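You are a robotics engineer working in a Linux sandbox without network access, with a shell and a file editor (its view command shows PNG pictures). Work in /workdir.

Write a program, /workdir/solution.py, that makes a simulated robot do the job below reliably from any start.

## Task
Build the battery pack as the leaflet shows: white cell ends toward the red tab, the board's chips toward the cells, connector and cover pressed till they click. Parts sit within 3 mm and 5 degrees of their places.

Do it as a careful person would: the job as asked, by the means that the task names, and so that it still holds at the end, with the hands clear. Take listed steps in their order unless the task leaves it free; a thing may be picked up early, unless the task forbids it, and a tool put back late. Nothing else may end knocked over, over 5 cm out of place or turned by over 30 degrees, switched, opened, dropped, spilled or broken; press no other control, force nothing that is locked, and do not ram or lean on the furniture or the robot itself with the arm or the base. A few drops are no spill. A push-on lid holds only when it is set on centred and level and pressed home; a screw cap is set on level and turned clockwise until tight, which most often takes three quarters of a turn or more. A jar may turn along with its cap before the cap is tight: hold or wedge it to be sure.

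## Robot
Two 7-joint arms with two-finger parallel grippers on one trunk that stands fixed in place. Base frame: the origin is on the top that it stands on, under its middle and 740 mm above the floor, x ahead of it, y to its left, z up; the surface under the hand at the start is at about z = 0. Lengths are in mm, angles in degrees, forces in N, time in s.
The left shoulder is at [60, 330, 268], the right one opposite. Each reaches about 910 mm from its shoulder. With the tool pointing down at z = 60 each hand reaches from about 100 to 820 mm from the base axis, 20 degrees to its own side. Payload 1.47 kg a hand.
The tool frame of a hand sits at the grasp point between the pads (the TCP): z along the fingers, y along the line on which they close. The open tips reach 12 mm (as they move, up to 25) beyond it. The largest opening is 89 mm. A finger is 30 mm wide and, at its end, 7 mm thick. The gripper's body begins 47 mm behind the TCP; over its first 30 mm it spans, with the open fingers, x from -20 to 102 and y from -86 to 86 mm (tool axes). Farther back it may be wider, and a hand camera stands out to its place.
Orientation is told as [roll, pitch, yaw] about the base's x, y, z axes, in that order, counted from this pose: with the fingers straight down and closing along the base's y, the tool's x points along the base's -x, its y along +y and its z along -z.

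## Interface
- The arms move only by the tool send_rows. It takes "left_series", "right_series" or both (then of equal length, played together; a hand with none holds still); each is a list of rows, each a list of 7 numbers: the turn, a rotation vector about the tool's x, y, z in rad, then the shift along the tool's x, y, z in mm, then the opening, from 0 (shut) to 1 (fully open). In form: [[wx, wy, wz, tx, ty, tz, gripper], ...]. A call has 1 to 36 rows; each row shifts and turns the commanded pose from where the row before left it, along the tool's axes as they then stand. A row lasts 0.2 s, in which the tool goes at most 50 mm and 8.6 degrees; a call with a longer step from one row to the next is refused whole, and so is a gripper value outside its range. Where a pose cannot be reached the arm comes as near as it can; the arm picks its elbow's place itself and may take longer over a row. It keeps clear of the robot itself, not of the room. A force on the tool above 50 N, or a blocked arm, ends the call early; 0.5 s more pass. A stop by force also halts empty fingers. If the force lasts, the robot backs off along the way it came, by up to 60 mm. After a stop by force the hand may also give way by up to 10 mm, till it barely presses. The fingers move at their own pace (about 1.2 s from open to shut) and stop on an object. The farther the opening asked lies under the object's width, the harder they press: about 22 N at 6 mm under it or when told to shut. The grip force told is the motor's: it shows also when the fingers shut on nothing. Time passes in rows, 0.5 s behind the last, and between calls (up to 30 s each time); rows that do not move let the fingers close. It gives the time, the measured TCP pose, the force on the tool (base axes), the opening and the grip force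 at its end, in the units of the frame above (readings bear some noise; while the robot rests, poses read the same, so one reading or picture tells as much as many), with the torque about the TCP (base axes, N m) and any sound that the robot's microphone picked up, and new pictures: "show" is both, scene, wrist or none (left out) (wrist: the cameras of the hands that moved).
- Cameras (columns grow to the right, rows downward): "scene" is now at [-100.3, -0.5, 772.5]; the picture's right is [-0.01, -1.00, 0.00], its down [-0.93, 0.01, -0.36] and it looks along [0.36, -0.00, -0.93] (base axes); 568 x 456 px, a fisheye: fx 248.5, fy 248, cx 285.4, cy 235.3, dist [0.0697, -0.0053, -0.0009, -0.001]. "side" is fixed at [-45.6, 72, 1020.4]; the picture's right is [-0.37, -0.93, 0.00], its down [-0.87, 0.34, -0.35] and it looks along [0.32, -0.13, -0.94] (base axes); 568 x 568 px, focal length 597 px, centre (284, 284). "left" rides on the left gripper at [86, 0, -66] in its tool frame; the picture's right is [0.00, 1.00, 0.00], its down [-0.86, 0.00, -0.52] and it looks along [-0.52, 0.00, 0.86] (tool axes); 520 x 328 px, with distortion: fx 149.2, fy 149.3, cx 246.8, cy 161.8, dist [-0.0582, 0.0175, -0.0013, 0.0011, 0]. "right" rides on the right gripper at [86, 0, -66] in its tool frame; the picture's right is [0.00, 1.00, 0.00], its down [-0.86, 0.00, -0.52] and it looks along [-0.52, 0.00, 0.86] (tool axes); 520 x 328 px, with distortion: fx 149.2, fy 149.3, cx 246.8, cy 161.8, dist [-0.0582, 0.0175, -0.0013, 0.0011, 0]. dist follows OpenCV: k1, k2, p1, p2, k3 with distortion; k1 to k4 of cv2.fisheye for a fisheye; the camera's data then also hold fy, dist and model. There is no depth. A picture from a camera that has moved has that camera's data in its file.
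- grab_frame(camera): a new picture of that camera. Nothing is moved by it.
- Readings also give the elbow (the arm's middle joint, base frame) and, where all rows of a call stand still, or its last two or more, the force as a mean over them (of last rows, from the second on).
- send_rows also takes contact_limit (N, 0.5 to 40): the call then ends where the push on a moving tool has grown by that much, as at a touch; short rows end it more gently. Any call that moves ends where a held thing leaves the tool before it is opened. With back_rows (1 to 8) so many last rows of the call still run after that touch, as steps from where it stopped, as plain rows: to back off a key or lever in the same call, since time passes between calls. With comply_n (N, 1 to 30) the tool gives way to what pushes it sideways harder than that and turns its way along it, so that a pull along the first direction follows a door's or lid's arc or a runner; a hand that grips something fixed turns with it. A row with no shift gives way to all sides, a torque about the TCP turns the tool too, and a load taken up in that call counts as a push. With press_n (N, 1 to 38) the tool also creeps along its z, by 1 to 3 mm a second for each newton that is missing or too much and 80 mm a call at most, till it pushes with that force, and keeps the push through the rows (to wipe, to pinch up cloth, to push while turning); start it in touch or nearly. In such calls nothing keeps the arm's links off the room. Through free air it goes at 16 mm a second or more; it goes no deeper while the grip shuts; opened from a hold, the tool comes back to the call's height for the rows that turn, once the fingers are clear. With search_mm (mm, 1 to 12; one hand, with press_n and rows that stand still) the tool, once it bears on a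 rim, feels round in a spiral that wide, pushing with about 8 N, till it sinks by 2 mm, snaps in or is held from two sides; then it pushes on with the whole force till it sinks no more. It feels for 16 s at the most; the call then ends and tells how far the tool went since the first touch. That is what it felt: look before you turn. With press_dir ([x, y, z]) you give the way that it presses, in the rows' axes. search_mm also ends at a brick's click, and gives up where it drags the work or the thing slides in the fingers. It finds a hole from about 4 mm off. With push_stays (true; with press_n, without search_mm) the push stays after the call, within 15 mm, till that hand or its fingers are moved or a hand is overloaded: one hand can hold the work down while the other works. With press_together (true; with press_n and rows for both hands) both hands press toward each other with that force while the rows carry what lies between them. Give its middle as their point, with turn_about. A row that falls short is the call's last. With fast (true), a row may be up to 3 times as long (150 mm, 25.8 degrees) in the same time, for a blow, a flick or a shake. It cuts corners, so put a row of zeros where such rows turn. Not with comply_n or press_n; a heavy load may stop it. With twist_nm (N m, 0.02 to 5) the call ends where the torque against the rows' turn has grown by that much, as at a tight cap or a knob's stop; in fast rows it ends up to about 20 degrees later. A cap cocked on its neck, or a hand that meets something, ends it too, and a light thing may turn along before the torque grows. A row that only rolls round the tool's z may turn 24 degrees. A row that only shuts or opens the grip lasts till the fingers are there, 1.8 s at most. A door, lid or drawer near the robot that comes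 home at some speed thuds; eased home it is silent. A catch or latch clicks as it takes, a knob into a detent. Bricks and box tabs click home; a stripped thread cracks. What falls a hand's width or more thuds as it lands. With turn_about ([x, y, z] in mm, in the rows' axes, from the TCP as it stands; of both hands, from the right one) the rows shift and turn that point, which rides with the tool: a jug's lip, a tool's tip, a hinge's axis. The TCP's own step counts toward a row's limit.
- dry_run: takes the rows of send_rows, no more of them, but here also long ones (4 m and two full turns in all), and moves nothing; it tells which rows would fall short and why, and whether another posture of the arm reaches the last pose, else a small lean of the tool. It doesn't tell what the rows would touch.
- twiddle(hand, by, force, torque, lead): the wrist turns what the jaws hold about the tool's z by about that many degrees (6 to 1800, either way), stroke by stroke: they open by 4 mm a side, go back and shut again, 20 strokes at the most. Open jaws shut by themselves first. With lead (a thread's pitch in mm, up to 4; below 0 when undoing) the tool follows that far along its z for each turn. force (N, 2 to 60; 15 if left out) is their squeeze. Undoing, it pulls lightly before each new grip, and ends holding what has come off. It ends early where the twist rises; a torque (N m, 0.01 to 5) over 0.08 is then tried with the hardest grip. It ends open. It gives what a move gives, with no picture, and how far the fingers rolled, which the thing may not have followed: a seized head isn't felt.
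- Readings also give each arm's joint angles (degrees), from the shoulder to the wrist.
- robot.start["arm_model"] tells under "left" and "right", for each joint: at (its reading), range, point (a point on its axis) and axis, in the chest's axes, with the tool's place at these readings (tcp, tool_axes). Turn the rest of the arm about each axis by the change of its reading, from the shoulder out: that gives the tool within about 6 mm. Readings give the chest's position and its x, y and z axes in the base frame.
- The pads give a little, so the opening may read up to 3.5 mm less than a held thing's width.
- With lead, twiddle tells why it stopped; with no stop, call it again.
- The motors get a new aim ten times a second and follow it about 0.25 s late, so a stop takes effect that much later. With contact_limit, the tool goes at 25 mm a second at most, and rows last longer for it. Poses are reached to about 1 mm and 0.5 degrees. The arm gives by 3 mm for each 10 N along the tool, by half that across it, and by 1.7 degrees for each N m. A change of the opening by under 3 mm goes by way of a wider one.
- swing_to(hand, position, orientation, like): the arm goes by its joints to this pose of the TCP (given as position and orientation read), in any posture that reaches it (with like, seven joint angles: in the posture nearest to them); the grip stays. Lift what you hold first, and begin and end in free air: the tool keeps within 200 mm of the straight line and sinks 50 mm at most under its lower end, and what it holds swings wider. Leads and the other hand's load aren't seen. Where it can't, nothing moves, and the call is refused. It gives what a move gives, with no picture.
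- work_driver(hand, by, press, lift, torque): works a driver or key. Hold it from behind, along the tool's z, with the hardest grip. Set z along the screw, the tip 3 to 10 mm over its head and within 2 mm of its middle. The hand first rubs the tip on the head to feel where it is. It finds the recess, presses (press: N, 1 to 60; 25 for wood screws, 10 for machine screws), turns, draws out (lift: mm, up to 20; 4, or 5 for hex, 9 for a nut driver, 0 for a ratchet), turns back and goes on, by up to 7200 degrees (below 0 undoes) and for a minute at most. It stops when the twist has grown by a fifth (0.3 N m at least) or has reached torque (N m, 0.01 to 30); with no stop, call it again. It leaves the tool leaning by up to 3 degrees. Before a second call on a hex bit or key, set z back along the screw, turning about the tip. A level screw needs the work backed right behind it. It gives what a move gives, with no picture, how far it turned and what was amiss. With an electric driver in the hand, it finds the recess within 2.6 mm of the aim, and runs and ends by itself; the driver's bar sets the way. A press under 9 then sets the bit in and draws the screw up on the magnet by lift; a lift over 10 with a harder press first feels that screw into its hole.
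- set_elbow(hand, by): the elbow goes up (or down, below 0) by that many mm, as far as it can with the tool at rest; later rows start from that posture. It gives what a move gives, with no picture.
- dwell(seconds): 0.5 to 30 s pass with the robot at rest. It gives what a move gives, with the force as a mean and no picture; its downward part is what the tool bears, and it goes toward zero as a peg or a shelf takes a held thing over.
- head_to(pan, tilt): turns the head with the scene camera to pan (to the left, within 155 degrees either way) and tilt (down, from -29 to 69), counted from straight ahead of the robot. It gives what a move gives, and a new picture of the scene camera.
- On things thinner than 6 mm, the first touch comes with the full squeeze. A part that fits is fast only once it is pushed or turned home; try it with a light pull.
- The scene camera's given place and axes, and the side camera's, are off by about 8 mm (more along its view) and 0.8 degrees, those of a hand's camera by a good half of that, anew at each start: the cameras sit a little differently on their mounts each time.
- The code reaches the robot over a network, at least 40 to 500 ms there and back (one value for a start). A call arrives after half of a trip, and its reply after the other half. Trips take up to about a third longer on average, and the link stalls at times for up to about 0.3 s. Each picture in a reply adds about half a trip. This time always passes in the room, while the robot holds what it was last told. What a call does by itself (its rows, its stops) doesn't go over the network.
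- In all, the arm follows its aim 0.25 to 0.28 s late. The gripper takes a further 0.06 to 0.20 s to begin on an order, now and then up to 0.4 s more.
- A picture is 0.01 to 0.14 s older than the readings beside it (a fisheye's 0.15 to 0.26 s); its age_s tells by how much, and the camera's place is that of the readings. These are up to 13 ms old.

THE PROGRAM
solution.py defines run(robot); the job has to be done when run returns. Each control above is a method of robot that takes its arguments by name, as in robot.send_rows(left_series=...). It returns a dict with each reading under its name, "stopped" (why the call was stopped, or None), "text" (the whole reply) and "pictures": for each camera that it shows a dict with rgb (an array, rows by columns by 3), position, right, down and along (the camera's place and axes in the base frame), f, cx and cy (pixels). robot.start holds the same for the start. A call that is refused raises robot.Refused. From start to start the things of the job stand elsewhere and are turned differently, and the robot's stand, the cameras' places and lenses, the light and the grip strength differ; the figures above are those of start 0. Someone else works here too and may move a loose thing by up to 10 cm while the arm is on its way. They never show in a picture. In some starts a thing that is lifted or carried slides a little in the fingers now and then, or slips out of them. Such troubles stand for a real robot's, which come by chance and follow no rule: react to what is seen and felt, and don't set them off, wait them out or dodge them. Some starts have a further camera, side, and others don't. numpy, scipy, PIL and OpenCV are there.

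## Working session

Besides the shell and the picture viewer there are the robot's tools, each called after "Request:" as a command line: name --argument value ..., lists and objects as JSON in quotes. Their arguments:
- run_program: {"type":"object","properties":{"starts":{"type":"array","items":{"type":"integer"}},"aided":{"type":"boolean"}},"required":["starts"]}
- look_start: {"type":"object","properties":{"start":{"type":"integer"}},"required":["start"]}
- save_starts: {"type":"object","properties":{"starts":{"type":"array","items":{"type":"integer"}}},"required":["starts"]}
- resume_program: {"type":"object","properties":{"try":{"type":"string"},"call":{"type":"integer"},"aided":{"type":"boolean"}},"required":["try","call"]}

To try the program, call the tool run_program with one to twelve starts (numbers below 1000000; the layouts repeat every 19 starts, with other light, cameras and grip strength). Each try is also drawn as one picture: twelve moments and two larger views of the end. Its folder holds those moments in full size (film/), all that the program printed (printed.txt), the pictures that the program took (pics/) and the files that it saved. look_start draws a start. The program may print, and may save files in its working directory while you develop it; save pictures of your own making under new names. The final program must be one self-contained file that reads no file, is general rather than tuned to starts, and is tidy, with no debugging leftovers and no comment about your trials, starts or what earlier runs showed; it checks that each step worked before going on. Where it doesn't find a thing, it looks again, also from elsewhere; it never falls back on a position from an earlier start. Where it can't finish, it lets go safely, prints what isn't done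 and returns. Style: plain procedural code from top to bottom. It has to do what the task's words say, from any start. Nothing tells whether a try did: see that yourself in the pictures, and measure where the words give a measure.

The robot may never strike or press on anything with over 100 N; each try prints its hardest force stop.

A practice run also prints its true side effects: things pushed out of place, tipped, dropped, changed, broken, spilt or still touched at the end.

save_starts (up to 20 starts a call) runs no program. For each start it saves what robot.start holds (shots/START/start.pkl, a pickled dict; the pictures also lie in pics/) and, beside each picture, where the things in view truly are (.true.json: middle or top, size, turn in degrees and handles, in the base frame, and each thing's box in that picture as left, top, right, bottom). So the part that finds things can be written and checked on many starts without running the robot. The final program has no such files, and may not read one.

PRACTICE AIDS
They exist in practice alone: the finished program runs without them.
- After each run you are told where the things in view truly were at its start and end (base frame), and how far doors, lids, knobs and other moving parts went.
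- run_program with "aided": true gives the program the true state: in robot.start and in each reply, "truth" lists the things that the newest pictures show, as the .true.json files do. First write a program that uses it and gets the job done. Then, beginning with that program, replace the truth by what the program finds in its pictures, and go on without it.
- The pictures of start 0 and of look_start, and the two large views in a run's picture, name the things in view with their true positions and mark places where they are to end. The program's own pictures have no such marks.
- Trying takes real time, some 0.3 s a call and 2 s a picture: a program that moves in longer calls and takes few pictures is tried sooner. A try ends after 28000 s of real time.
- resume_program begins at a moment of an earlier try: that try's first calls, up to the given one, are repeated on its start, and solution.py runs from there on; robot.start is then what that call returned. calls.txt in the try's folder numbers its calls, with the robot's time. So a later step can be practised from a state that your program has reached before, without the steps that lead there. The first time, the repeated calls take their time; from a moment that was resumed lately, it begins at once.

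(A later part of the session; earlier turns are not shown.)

```bash
cd /workdir; sed -n 620,1226p solution.py
```

```text
    boxes = []
    for hand in HANDS:
        centres, radii = arm_spheres(hand, posture_of(hand), width(hand))
        count = len(ARM_SPHERES) - 3 if hand == camera else len(radii)
        spheres += [(*centre, radius + 8) for centre, radius in zip(centres[0, :count], radii) if radius > 9]
        tip, half = tip_reach(width(hand)), width(hand) / 2
        boxes += [(tool(hand) @ shift(0, side * (half + y), tip - z), size) for side in (1, -1)
                  for y, z, size in ((5, 20, (34, 14, 44)), (14, 45, (36, 32, 40)), (28, 66, (46, 60, 40)))]
        boxes += [(tool(hand) @ shift(0, 0, -100), (80, 170, 108))]
        if hand in HELD:
            boxes += [(tool(hand) @ HELD[hand][1], np.add(SIZE[HELD[hand][0]['kind']], 5))]
    given = shift(*picture['position'])
    given[:3, :3] = Rotation.from_matrix(np.array([picture['right'], picture['down'], picture['along']]).T).as_matrix()
    carrier = tool(camera) if camera in HANDS else given
    MOUNT.setdefault(camera, inverse(carrier) @ given)
    view = {'camera': camera, 'carrier': carrier, 'pose': carrier @ MOUNT[camera], 'lens': picture,
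            'rgb': picture['rgb'].astype(np.float32), 'spheres': np.array(spheres), 'boxes': boxes}
    view['layers'] = colour_layers(view)
    return view


# ---------------------------------------------------------------- finding things roughly, by their colours

def layer(view, names):
    return sum(view['layers'][name] for name in names.split())


def stencil(patches, yaw, offsets):
    """The weights that each patch of a pattern, and the rim around them all, gives to a map of the table."""
    points, step = table_grid(offsets, offsets), offsets[1] - offsets[0]
    gaps = [box_gap(points, turn('z', yaw) @ shift(x, y), (length, breadth, 999))
            for _, _, x, y, length, breadth in patches]
    areas = [np.clip(0.5 - gap / step, 0, 1) for gap in gaps] + [np.abs(np.min(gaps, 0) - 10) < 5]
    return [(area / area.sum()).astype(np.float32) for area in areas]


def matches(view, kind, centre, radius, boxes):
    """Where a picture's colours fit the look of a kind of thing, the best place first.

    Each match has a score from -1 to 1, a pose, and whether the picture tells which way round the thing lies.
    """
    patches, rim = LOOKS[kind]
    extent = max(math.hypot(abs(x) + length / 2, abs(y) + breadth / 2) for *_, x, y, length, breadth in patches)
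    step = 4 if extent > 70 else 2
    reach = int((extent + 15) / step)
    offsets = np.arange(-reach, reach + 1) * step
    ends = np.clip(np.add(centre, [[-radius], [radius]]), (ROOM['back'], ROOM['right']), (ROOM['front'], ROOM['left']))
    points = table_grid(*(np.arange(low + offsets[0], high + offsets[-1] + 1, step) for low, high in ends.T),
                        SIZE[kind][2] / 2 + SHOWN.get(kind, 0))
    seen = ~hidden(view, points, boxes) / sum(weight for _, weight, *_ in [*patches, rim])
    maps = [(weight * (2 * sample(view, layer(view, names), points) - 1) * seen).astype(np.float32)
            for names, weight, *_ in [*patches, rim]]
    yaws = np.arange(-8, 9, 4) if kind == 'leaflet' else np.arange(0, 360, 4 if extent > 50 else 12)
    scores = np.array([sum(cv2.matchTemplate(colour, area, cv2.TM_CCORR)
                           for colour, area in zip(maps, stencil(patches, yaw, offsets))) for yaw in yaws])
    best, places, found = scores.max(0), points[reach:-reach, reach:-reach], []
    while best.max() > 0.3 and len(found) < (8 if kind == 'cell' else 3):
        i, j = np.unravel_index(np.argmax(best), best.shape)
        k = np.argmax(scores[:, i, j])
        pose = level(*places[i, j, :2], SIZE[kind][2] / 2, yaws[k])
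        found.append((best[i, j], pose, best[i, j] > scores[k - len(yaws) // 2, i, j] + 0.06))
        best[box_gap(places, pose, SIZE[kind]) < 5] = -1
    return found


# ---------------------------------------------------------------- placing things exactly, by their outlines

def box_corners(pose, size):
    return apply(pose, np.array(list(itertools.product((-0.5, 0.5), repeat=3))) * size)


def outline(eye, corners):
    """Points on the outline of a convex solid as it is seen from an eye, and the outward directions there."""
    hull = ConvexHull(np.vstack([corners, eye]))
    points, normals = [np.zeros((0, 3))], [np.zeros((0, 3))]
    for face, normal in zip(hull.simplices, hull.equations[:, :3]):
        ends = corners[face[face < len(corners)]]
        if len(ends) == 2:
            points.append(np.linspace(*ends, max(int(math.dist(*ends) / 1.5), 3) + 2)[1:-1])
            normals.append(np.tile(normal, (len(points[-1]), 1)))
    return np.vstack(points), np.vstack(normals)


def sleeve_outline(eye, pose):
    """The same for the green sleeve of a cell: its two flanks and the near halves of its two rims."""
    _, y, z = apply(inverse(pose), eye)
    around = np.r_[np.repeat((-1, 1), 30), np.tile(np.linspace(-0.6, 0.6, 12), 2)]
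    angles = math.atan2(z, y) + around * math.acos(min(9 / math.hypot(y, z), 1))
    along = np.r_[np.tile(np.linspace(-30, 18, 30), 2), np.repeat((-32.5, 20.5), 12)]
    radial = np.c_[0 * angles, np.cos(angles), np.sin(angles)]
    points, normals = apply(pose, 9 * radial + np.outer(along, (1, 0, 0))), radial @ pose[:3, :3].T
    rims = np.cross(np.cross(np.outer(along[60:], pose[:3, 0]), normals[60:]), points[60:] - eye)
    normals[60:] = rims / np.linalg.norm(rims, axis=1, keepdims=True)
    return points, normals


def edge_marks(view, thing, reach, boxes):
    """Points of a thing's outline, each with the plane through the camera in which the picture shows it.

    The planes are scaled so that a point's distance from its plane comes out in pixels; NaN where no edge shows.
    """
    pose, eye, cell = thing['pose'], view['pose'][:3, 3], thing['kind'] == 'cell'
    own, points, normals = boxes_of(thing), [], []
    if thing['kind'] in SHOWN:
        own = [(pose @ shift(z=SHOWN[thing['kind']]), (*SIZE[thing['kind']][:2], 0.1))]
    for i, box in enumerate(own[:2 if thing['kind'] == 'shell' else 1]):
        point, normal = sleeve_outline(eye, pose) if cell else outline(eye, box_corners(*box))
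        free = ~hidden(view, point, [(at, np.add(size, 3)) for at, size in own[:i] + own[i + 1:]] + boxes)
        points, normals = points + list(point[free]), normals + list(normal[free])
    if len(points) < 10:
        return np.zeros((0, 3)), np.zeros((0, 3))
    points, normals = np.array(points), np.array(normals)
    pixel = 1 / np.linalg.norm(project(view, points + normals) - project(view, points), axis=1)[:, None]
    reach = np.maximum(reach / pixel, 1.5)
    offsets = np.arange(-int(reach.max()) - 3, int(reach.max()) + 3.1, 0.25)
    line = points[:, None] + (offsets * pixel)[..., None] * normals[:, None]
    mix, beyond = EDGES.get(part_of(thing), ((-1, 0, 1), 'table navy'))
    shade = gaussian_filter1d(sample(view, view['rgb'] @ mix, line), 2, order=1)
    behind = sample(view, layer(view, beyond), line)
    change = np.roll(behind, -9, 1) - np.roll(behind, 9, 1)
    peaks = (shade > np.roll(shade, 1, 1)) & (shade >= np.roll(shade, -1, 1)) & (change > 0.25) & (abs(offsets) < reach)
    row, best = np.arange(len(points)), np.argmax(peaks * shade, 1).clip(1, len(offsets) - 2)
    before, peak, after = (shade[row, best + i] for i in (-1, 0, 1))
    offset = offsets[best] + 0.125 * (before - after) / np.minimum(before - 2 * peak + after, -1e-9)
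    offset[~peaks[row, best]] = np.nan
    rays = points - eye
    planes = normals / pixel - offset[:, None] * rays / np.sum(rays ** 2, 1)[:, None]
    return apply(inverse(pose), points), planes @ view['pose'][:3, :3]


def fit(views, thing, reaches, with_mount=False):
    """Shift and turn a thing on the table till its outline fits the pictures; the camera's mount, too, if asked.

    Tells for each picture the share of the outline that fits, and how many points hold the less certain direction.
    """
    def errors(change):
        change = np.r_[change, np.zeros(10 - len(change))]
        pose, mount = thing['pose'] @ level(*change[:2], 0, change[2]), twist(change[3:6], change[6:9])
        return [np.sum(apply(inverse(view['pose'] @ mount) @ pose, points) * planes, 1) + change[9]
                for view, (points, planes) in zip(views, marks)]

    boxes = screens(thing['kind'])
    for reach in reaches:
        marks = [edge_marks(view, thing, reach, boxes) for view in views]
        shown = np.isfinite(np.concatenate(errors([])))
        if shown.sum() < 10:
            return [0] * len(views), 0
        change = least_squares(lambda change: np.r_[np.concatenate(errors(change))[shown], change / 10],
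                               np.zeros(10 if with_mount else 3), loss='cauchy', f_scale=0.25 + reach / 10).x
        fitting = [np.abs(error) < 0.8 for error in errors(change)]
        thing['pose'] = thing['pose'] @ level(*change[:2], 0, change[2])
        for view in views if with_mount else ():
            view['pose'] = view['pose'] @ twist(change[3:6], change[6:9])
    normals = np.vstack([planes[fits] @ view['pose'][:2, :3].T
                         for view, (_, planes), fits in zip(views, marks, fitting)])
    normals /= np.linalg.norm(normals, axis=1, keepdims=True)
    return [(fits.sum() + 3) / (len(fits) + 3) for fits in fitting], np.linalg.eigvalsh(normals.T @ normals)[0]


# ---------------------------------------------------------------- keeping track of things

def forget(thing):
    THINGS[:] = [other for other in THINGS if other is not thing]


def screens(kind):
    """The boxes of what may hide a kind of thing or be mistaken for it; not of the things against which it shows."""
    boxes = []
    for thing in THINGS:
        own = boxes_of(thing) if thing['kind'] != kind else []
        if thing['kind'] in SHOWS_ON.get(kind, ()):
            own = [box for box in own if box[1] is SIZE[kind.split()[-1]]]
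            if thing['kind'] in PALE and kind in ('stray plate', 'stray connector'):
                own.append((thing['pose'] @ shift(*PALE[thing['kind']][0]), PALE[thing['kind']][1]))
        boxes += own
    return [(pose, np.add(size, 3)) for pose, size in boxes]


def laid_down(view, kind, pose):
    """Slide a sighting along the line of sight till it rests on what lies there; a cell sinks into the shell."""
    eye, place = view['pose'][:3, 3], pose[:3, 3]
    tops = [7 if (kind, thing['kind']) == ('cell', 'shell') else SIZE[thing['kind']][2] for thing in THINGS
            if kind not in FIXTURES and thing['kind'] in FIXTURES
            and box_gap(place, thing['pose'], (*SIZE[thing['kind']][:2], 99)) < 0]
    height = max(tops, default=0) + SIZE[kind][2] / 2
    return shift(*(eye - place) * (height - place[2]) / (eye[2] - place[2])) @ pose


def track(views, thing, reaches=(8, 4, 1), least=0.5, firmness=2):
    """Fit a thing's outline near its known pose. Tells whether that worked; if not, the pose stays."""
    trial = dict(thing)
    shares, hold = fit(views, trial, reaches)
    if min(shares) < least or hold < firmness:
        return False
    thing.update(pose=trial['pose'], rough=views[0]['camera'] not in HANDS)
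    return True


def cap_score(view, pose):
    """How much the place of a cell's cap looks like one: pale, and lighter than what is beside it."""
    facing = pose @ turn('x', heading(apply(inverse(pose), view['pose'][:3, 3])[1:]) - 90)
    cap = apply(facing, table_grid((24, 27, 30), (-6, -3, 0, 3, 6), 8))
    beside = apply(facing, table_grid((24, 27, 30), (-12, 12)))
    light = np.log(view['rgb'].mean(-1) + 8)
    score = sample(view, light + 2 * layer(view, 'pale'), cap).mean() - sample(view, light, beside).mean()
    ground = sample(view, layer(view, 'pale'), apply(facing, table_grid((-15, 0, 10), (-14, 14)))).mean()
    return 1 + ground if hidden(view, cap).any() else score


def sightings(view, kind, centre, radius):
    """The things of a kind that a picture shows about a place, each with whether it could be placed exactly."""
    found, small = [], kind == 'connector'
    for score, pose, decided in matches(view, kind, centre, radius, screens(kind)):
        known = min(of_kind(kind), key=lambda thing: apart(thing['pose'], pose), default=None)
        if known and not decided and kind != 'cell' and known['pose'][:3, 0] @ pose[:3, 0] < 0:
            pose = pose @ turn('z', 180)
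        thing = {'kind': kind, 'pose': laid_down(view, kind, pose), 'rough': True}
        least = 0.5 if not small else 0.65 if score > 0.9 else 0.85
        fitted = track([view], thing, (16, 8, 4, 1) if kind in FIXTURES else (8, 4, 1), least)
        reverse = thing['pose'] @ level(-12, 0, 0, 180)
        if kind == 'cell' and cap_score(view, reverse) > cap_score(view, thing['pose']):
            thing['pose'] = reverse
        sure = fitted and score > 0.75 if small else fitted or score > 0.65
        if sure and not any(overlap(thing, other) for other, _ in found):
            found.append((thing, fitted))
        if found and kind != 'cell':
            break
    return found


def overlap(thing, other):
    return box_gap(other['pose'][:3, 3], thing['pose'], np.add(SIZE[thing['kind']], (0, 10, 99))) < 0


def notice(view, kind, centre, radius):
    """Bring what is known of a kind of thing in line with a picture."""
    stale = of_kind(kind)
    if stale and kind != 'cell' and view['camera'] in HANDS:
        if track([view], stale[0], (32, 16, 8, 4, 1) if stale[0]['rough'] and kind in FIXTURES else (8, 4, 1), 0.75):
            return
    for sighting, fitted in sightings(view, kind, centre, radius):
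        same = [thing for thing in stale if kind != 'cell' or overlap(sighting, thing)]
        stale = [thing for thing in stale if not any(thing is other for other in same)]
        for twin in same[1:]:
            forget(twin)
        if not same:
            THINGS.append(sighting)
        elif fitted or same[0]['rough'] or not overlap(sighting, same[0]):
            same[0].update(sighting)
    for thing in stale:
        points = apply(thing['pose'], np.linspace((-0.5, 0, 0), (0.5, 0, 0), 7) * SIZE[kind])
        if math.dist(thing['pose'][:2, 3], centre) < radius - 15 and not hidden(view, points, screens(kind)).any():
            forget(thing)


def plates_on(view, holder):
    """Matches for a plate that fell on the holder: steel is a little bluer than the holder, or it gleams."""
    points = apply(holder['pose'], table_grid(range(-75, 76, 5), range(-45, 30, 5), 2))
    points = points[~hidden(view, points)]
    if len(points) < 100:
        return []
    red, green, blue = np.moveaxis(np.log(cv2.GaussianBlur(view['rgb'], (0, 0), 0.7) + 8), -1, 0)
    blueness, light = (tint - np.median(sample(view, tint, points)) for tint in (blue - red, green))
    steel = np.maximum(ramp(blueness, 0.004, 0.014), ramp(light, 0.15, 0.3))
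    inside = cv2.erode(layer(view, 'pale dark'), np.ones((5, 5)))
    layers = {**dict.fromkeys(view['layers'], 0 * steel), 'pale': steel * inside, 'table': 0.6 - (steel - 0.4) * inside}
< truncated lines 267-297 >
...ures)]
    postures = postures[np.argsort(strain(hand, postures))]
    for batch in (postures[:3], postures[3:40]):
        if not len(batch):
            break
        gaps = gaps_of(hand, batch, opening, load, skip=skip)
        costs = strain(hand, batch) + np.maximum((15, 35, 0.8) - gaps, 0) @ (0.4, 0.25, 5)
        costs[np.any(gaps < (0, 0, -1), 1)] = np.inf
        for i in np.argsort(costs)[:3]:
            if costs[i] == np.inf or (len(batch) == 3 and gaps[i, 1] < 10):
                break
            above = nearest_posture(hand, at_height(pose, max(HOVER, pose[2, 3])), batch[i])
            if above is not None and np.abs(above - batch[i]).max() < 25 and barred(hand, above) < 2:
                if np.all(gaps_of(hand, above, opening)[0, :2] > 0):
                    return costs[i] + 4 * barred(hand, above), above
    return None


def grip_of(kind, across, height, opening, lean=0, along=0, roll=0):
    """A grip from above: the tool's pose in the thing's frame, and that pose as it counts at the seat.

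    A leaning hand grips higher, so that its fingers' corners stay clear; a cell may be turned upright afterwards.
    """
    spare, slant = 5 if kind in ('cell', 'connector') else 0, math.radians(abs(lean))
    start = turn('z', across) @ shift(x=along)
    end = shift(z=height + max(15 * math.sin(slant) - spare, 0) / math.cos(slant)) @ DOWN
    pose = start @ turn('x', roll) @ turn('y', lean) @ end
    return {'pose': pose, 'seated': start @ end if kind == 'cell' else pose, 'opening': opening,
            'cost': abs(lean) / (8 if spare else 3) + abs(along) / 12 + abs(roll) / 5}


def fitting_grips(kind, leans=(0,)):
    """The grips with which a part can go to its seat."""
    across, height, opening = GRIP[kind][:3]
    return [grip_of(kind, across + flip, height, opening, lean) for lean in leans for flip in (0, 180)]


def pinches(kind, across, along, lean=30, spare=14):
    """Grips with the corners of the leaning fingers, down at the level on which a part lies.

    Each tells the turn about the part's length that sets it upright with its top away from the hand.
    """
    gap = SIZE[kind][0 if across else 1] if spare else 0
    shut = 0 if kind == 'stray board' else max(gap - 8, 0)
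    corner = shift(along) @ turn('y', lean) @ DOWN @ shift(math.copysign(15, lean), 0, -tip_reach(gap))
    return [{'pose': shift(z=-SIZE[kind][2] / 2 - 0.5) @ turn('z', angle) @ corner @ turn('z', flip), 'upright': angle,
             'opening': gap + spare, 'shut': shut, 'cost': flip / 90 + max(lean - 30, 0) / 8 + abs(along) / 10}
            for angle in (across, across - 180) for flip in (0, 180)]


def low_way(kind, pose, grips, heights, later):
    """The lowest way to bring the fingers to a stray part such that they stay clear after a later shift and closing."""
    for height in heights:
        thing = {'kind': kind, 'pose': at_height(pose, height + SIZE[kind][2] / 2)}
        for way in pick_ways([thing], grips):
            spheres, tool_pose = hand_spheres(way['grip']['shut']), thing['pose'] @ way['grip']['pose']
            ahead = pose[:3, 0] * np.sign((pose - tool_pose)[:3, 3] @ pose[:3, 0])
            if table_gap(apply(tool_pose, spheres[:, :3]) + later * ahead, spheres[:, 3]).min() > -0.9:
                return {**way, 'ahead': ahead}
    return None


def fetching_grips(kind):
    """The grips with which a part can be put elsewhere on the table."""
    if kind not in GRIP:
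        places = [(0, share * SIZE[kind][0]) for share in (0, 0.35, -0.35)] + [(90, 0)] * (kind != 'flat board')
        return [grip for lean in (30, 55) for place in places for grip in pinches(kind, *place, lean)]
    leans = (0, 15, -15, 30, -30)
    grips = fitting_grips(kind, leans)
    if kind in ('connector', 'plate'):
        grips += [grip_of(kind, across, 23, opening, lean) for lean in (*leans, 45, -45, 55, -55)
                  for across, opening in ((0, 26), (180, 26), (90, 52), (-90, 52))]
    if kind == 'cell':
        grips += [grip_of(kind, flip, 21.5, 28, lean, end * (26 - abs(lean) / 3), roll) for flip in (0, 180)
                  for end in (0, 1, -1) for lean in (0, 20, -20, 40, -40, 55, -55) for roll in (0, 10, -10)]
    return grips


def pick_ways(things, grips):
    """The ways to pick one of these things up, the best first."""
    ways = []
    for thing, hand, grip in itertools.product(things, HANDS, grips):
        found = approach(hand, thing['pose'] @ grip['pose'], grip['opening'], [thing])
        if found:
            cost = found[0] + grip['cost'] + (hand != NOW['hand'])
            ways.append({'thing': thing, 'hand': hand, 'grip': grip, 'above': found[1], 'cost': cost})
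    return sorted(ways, key=lambda way: way['cost'])


def seat_way(hand, grip, seat, shell):
    """The best way to bring a part to its seat: the cost, the posture above it, the tool in the shell's frame."""
    kind, middle, yaws = seat
    ways = []
    for yaw in yaws:
        local = level(*middle, yaw) @ grip
        found = approach(hand, shell @ local, GRIP[kind][3], THINGS)
        if found:
            ways.append((*found, local))
    return min(ways, key=lambda way: way[0], default=None)


def direct_way(things, seat, leans=(0,)):
    """The best way for one hand to take one of these things straight to the seat."""
    best = {'cost': math.inf, 'seat cost': math.inf}
    for way in pick_ways(things, fitting_grips(seat[0], leans)):
        if way['cost'] >= best['cost']:
            break
        found = seat_way(way['hand'], way['grip']['seated'], seat, of_kind('shell')[0]['pose'])
        if found and way['cost'] + found[0] < best['cost']:
            best = {**way, 'cost': way['cost'] + found[0], 'seat cost': found[0]}
    return best


def shell_is_handy(pose):
    """Whether both hands reach the outermost seats of a shell at this pose with ease."""
    for seat, hand in itertools.product((SEATS[0], SEATS[3], SEATS[-2]), HANDS):
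        found = seat_way(hand, fitting_grips(seat[0])[0]['pose'], seat, pose)
        if not found or found[0] > 6:
            return False
    return True


def free_spots(thing, margin):
    """Poses on the open table at which a thing has room, the nearest first."""
    size, pose = np.array(SIZE[thing['kind']]), thing['pose']
    rim = np.array([(x, y, 0) for x in np.linspace(-0.5, 0.5, int(size[0] / 20) + 3) * size[0]
                    for y in np.linspace(-0.5, 0.5, 3) * size[1]])
    if thing['kind'] == 'shell':
        rim = np.vstack([rim, [(134, y, 0) for y in (-15, 15)], [(x, 47, 0) for x in (40, 60, 80)]])
    places = table_grid(range(180, 500, 20), range(-400, 401, 20), size[2] / 2).reshape(-1, 3)
    spots = []
    for yaw in range(-90, 91, 15 if thing['kind'] == 'shell' else 45):
        axes = turn('z', heading(pose[:3, 0]) + yaw)
        points = places[:, None] + apply(axes, rim)
        gaps = np.minimum(room_gap(points, 50), body_gap(points, 70))
        for other in THINGS:
            if other is not thing:
                for box in boxes_of(other):
                    gaps = np.minimum(gaps, box_gap(points, *box))
        spots += [(np.linalg.norm(place - pose[:3, 3]) + abs(yaw), shift(*place) @ axes)
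                  for place in places[gaps.min(1) > margin]]
    return [spot for _, spot in sorted(spots, key=lambda pair: pair[0])]


def nearest_way(hand, choices, like):
    """Of some tool poses in free air, each with a cost of its own, the posture that is easiest to take."""
    ways = []
    for cost, pose in choices:
        found = approach(hand, pose, OPENING[hand], load=HELD.get(hand))
        if found and found[0] < 12:
            ways.append((cost + found[0] + np.abs(found[1] - like).max() / 50, found[1]))
    return min(ways, key=lambda way: way[0], default=(0, None))[1]


def lookout(hand, point, distance):
    """A posture from which the hand's camera sees a point of the table from about this far, or None."""
    choices = []
    for yaw, lean in itertools.product(range(0, 360, 45), (0, 20)):
        pose = level(*point, 0, yaw) @ turn('y', lean) @ DOWN
        pose = pose @ shift(*-(MOUNT[hand][:3, 3] + distance * np.array([-0.34, 0, 0.94])))
        sight = np.linspace(apply(pose, MOUNT[hand][:3, 3]), (*point, 10), 12)
        if pose[2, 3] > 60 and body_gap(sight, np.linspace(25, 0, 12)).min() > 0:
            choices.append((lean / 20, pose))
    return nearest_way(hand, choices, posture_of(hand))


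def meeting(giver, held, kind):
    """Where the hands can meet to pass a part on: the giver's posture, the taker's just short of it, and its grip."""
    taker, ways = OTHER[giver], []
    for x, yaw, flip, roll in itertools.product((300, 360), (0, 20, -20), (0, 180), (45, -45, 60, -60)):
        part = level(x, 0, 170, yaw + flip) @ turn('x', roll)
        giving = part @ inverse(held)
        if SIDE[giver] * part[1, 2] > 0 or SIDE[giver] * giving[1, 2] > 0:
            continue
        given = approach(giver, giving, OPENING[giver])
        for grip in fitting_grips(kind) if given else ():
            taking = approach(taker, part @ grip['pose'] @ shift(z=-70), grip['opening'])
            near = nearest_posture(taker, part @ grip['pose'], taking[1]) if taking else None
            if near is not None and np.abs(near - taking[1]).max() < 35:
                gap = np.min([gaps_of(taker, near, grip['opening'], other=given[1]), gaps_of(giver, given[1], 0)])
                if gap > 8:
                    ways.append((given[0] + taking[0] + max(30 - gap, 0), (given[1], taking[1]), grip['pose']))
    if not ways:
        raise Setback('the hands find no place to meet')
    return min(ways, key=lambda way: way[0])[1:]


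# ---------------------------------------------------------------- looking

def look(hand):
    return view_of(hand, send(hand, np.zeros((1, 6)), show='wrist')['pictures'][hand])


def survey():
    """Look over the table with the head's camera, and measure the table."""
    ROOM.update(back=-400, front=1000, right=-1000, left=1000)
    view = view_of('scene', call('head_to', pan=0, tilt=69)['pictures']['scene'])
    measure_table(view)
    return view


def look_down_on(point):
    """A view of a point of the table from well above, by whichever hand can; None if neither can."""
    first = NOW['hand'] if HELD else 'left' if point[1] > 0 else 'right'
    for hand in [first] if HELD else [first, OTHER[first]]:
        posture = lookout(hand, point, 280)
        if posture is not None:
            with contextlib.suppress(Setback):
                use(hand)
                travel(hand, posture)
                return look(hand)
    return None


def missing(kind, exact=True):
    """How many things of a kind are not accounted for, or not placed exactly."""
    count = sum(part_of(thing) == kind and not (exact and thing['rough']) for thing in THINGS)
    count += sum(part_of(thing) == kind for thing, _ in HELD.values())
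    count += sum(part[0] == kind for load in LOAD.values() for part in load)
    return max(sum(seat[0] == kind for seat in SEATS), 1) - count


def places_to_look(last):
    """Points that cover the table between them, first those about the pose at which a thing was last known."""
    points = [(400, -80), (380, -350), (150, -440), (120, -130), (120, 130), (150, 440), (400, 350), (400, 80)]
    if last is None:
        return points
    near = last[:2, 3]
    points.sort(key=lambda point: math.dist(point, near))
    return [near + offset for offset in ((0, 0), (-80, 0), (0, 100), (0, -100))] + points


def search(kinds):
    """Look from place to place till nothing of these kinds is missing."""
    for point in places_to_look(LOST[kinds[0]]['pose'] if len(kinds) == 1 and kinds[0] in LOST else None):
        wanted = [kind for kind in kinds if missing(kind) > 0]
        view = look_down_on(point) if wanted else None
        for kind in wanted if view else ():
            notice(view, kind, point, 250)


def the(kind):
    if not of_kind(kind):
        search([kind])
    if not of_kind(kind):
        raise Failure(f'the {kind} is not to be found')
    return of_kind(kind)[0]


def lose_sight(thing):
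    """Give up the place of a thing that is not there."""
    forget(thing)
    LOST[part_of(thing)] = thing
    raise Setback(f'the {part_of(thing)} is not where it was last seen')


def look_closely(hand, thing):
    """Place a thing exactly, and what lies next to it. A fixture also has to fit the view that was kept of it."""
    view, kind, place = look(hand), thing['kind'], thing['pose'][:3, 3]
    for other in THINGS:
        if other is not thing and min(box_gap(place, *box) for box in boxes_of(other)) < 80:
            track([view], other, (4, 1))
    if kind in FIXTURES:
        found = track([*thing.get('views', ()), view], thing) or track([view], thing, firmness=15)
    else:
        notice(view, kind, place[:2], 130)
        found = any(other is thing for other in THINGS) and not thing['rough']
    if not found:
        lose_sight(thing)
    return view


def look_at_whole(hand, thing, like):
    """Go to where the camera sees all of the shell or cover, in a posture like the given one, and place it exactly."""
    stand = at_height(thing['pose'], HOVER)
    choices = [(0, stand @ turn('z', yaw) @ DOWN @ shift(-45)) for yaw in (90, -90)]
    choices += [(3, stand @ turn('z', yaw) @ DOWN @ shift(25, y)) for yaw in (0, 180) for y in (85, -85)]
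    posture = nearest_way(hand, choices, like)
    thing['views'] = []
    if posture is not None:
        travel(hand, posture)
        thing['views'] = [look_closely(hand, thing)]


def calibrate(hand):
    """Find how the camera sits on the hand, from pictures of the shell from all sides."""
    use(hand)
    shell, postures = the('shell'), []
    outward = ((330, 0) - shell['pose'][:2, 3]) / 5
    for yaw, x, z, lean, roll in ((90, 45, 78, 0, 0), (45, 0, 130, 20, 0), (0, -30, 78, 0, 0), (315, 0, 90, 0, 20),
                                  (270, 0, 78, 0, 0), (225, 0, 130, 20, 0), (180, -30, 78, 0, 0), (135, 0, 90, 0, -20)):
        pose = shell['pose'] @ turn('z', yaw) @ shift(x, 0, z - 6) @ turn('y', lean) @ turn('x', roll) @ DOWN
        choices = [(2 * step, shift(*step * outward, 40 * step) @ pose) for step in range(4)]
        posture = nearest_way(hand, choices, PARKED)
        postures += [] if posture is None else [posture]
    views = []
    for posture in sorted(postures, key=lambda posture: -posture[6] * np.sign(posture_of(hand)[6])):
        with contextlib.suppress(Setback):
            travel(hand, posture)
            views.append(look(hand))
    if len(views) < 4:
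        raise Setback(f'the {hand} camera got too few pictures of the shell')
    trial = dict(shell)
    shares, hold = fit(views, trial, (18, 12, 6, 3, 1, 1), with_mount=True)
    if min(shares) < 0.55 or hold < 50:
        lose_sight(shell)
    shell.update(pose=trial['pose'], rough=False)
    MOUNT[hand] = inverse(views[0]['carrier']) @ views[0]['pose']
    return views
```

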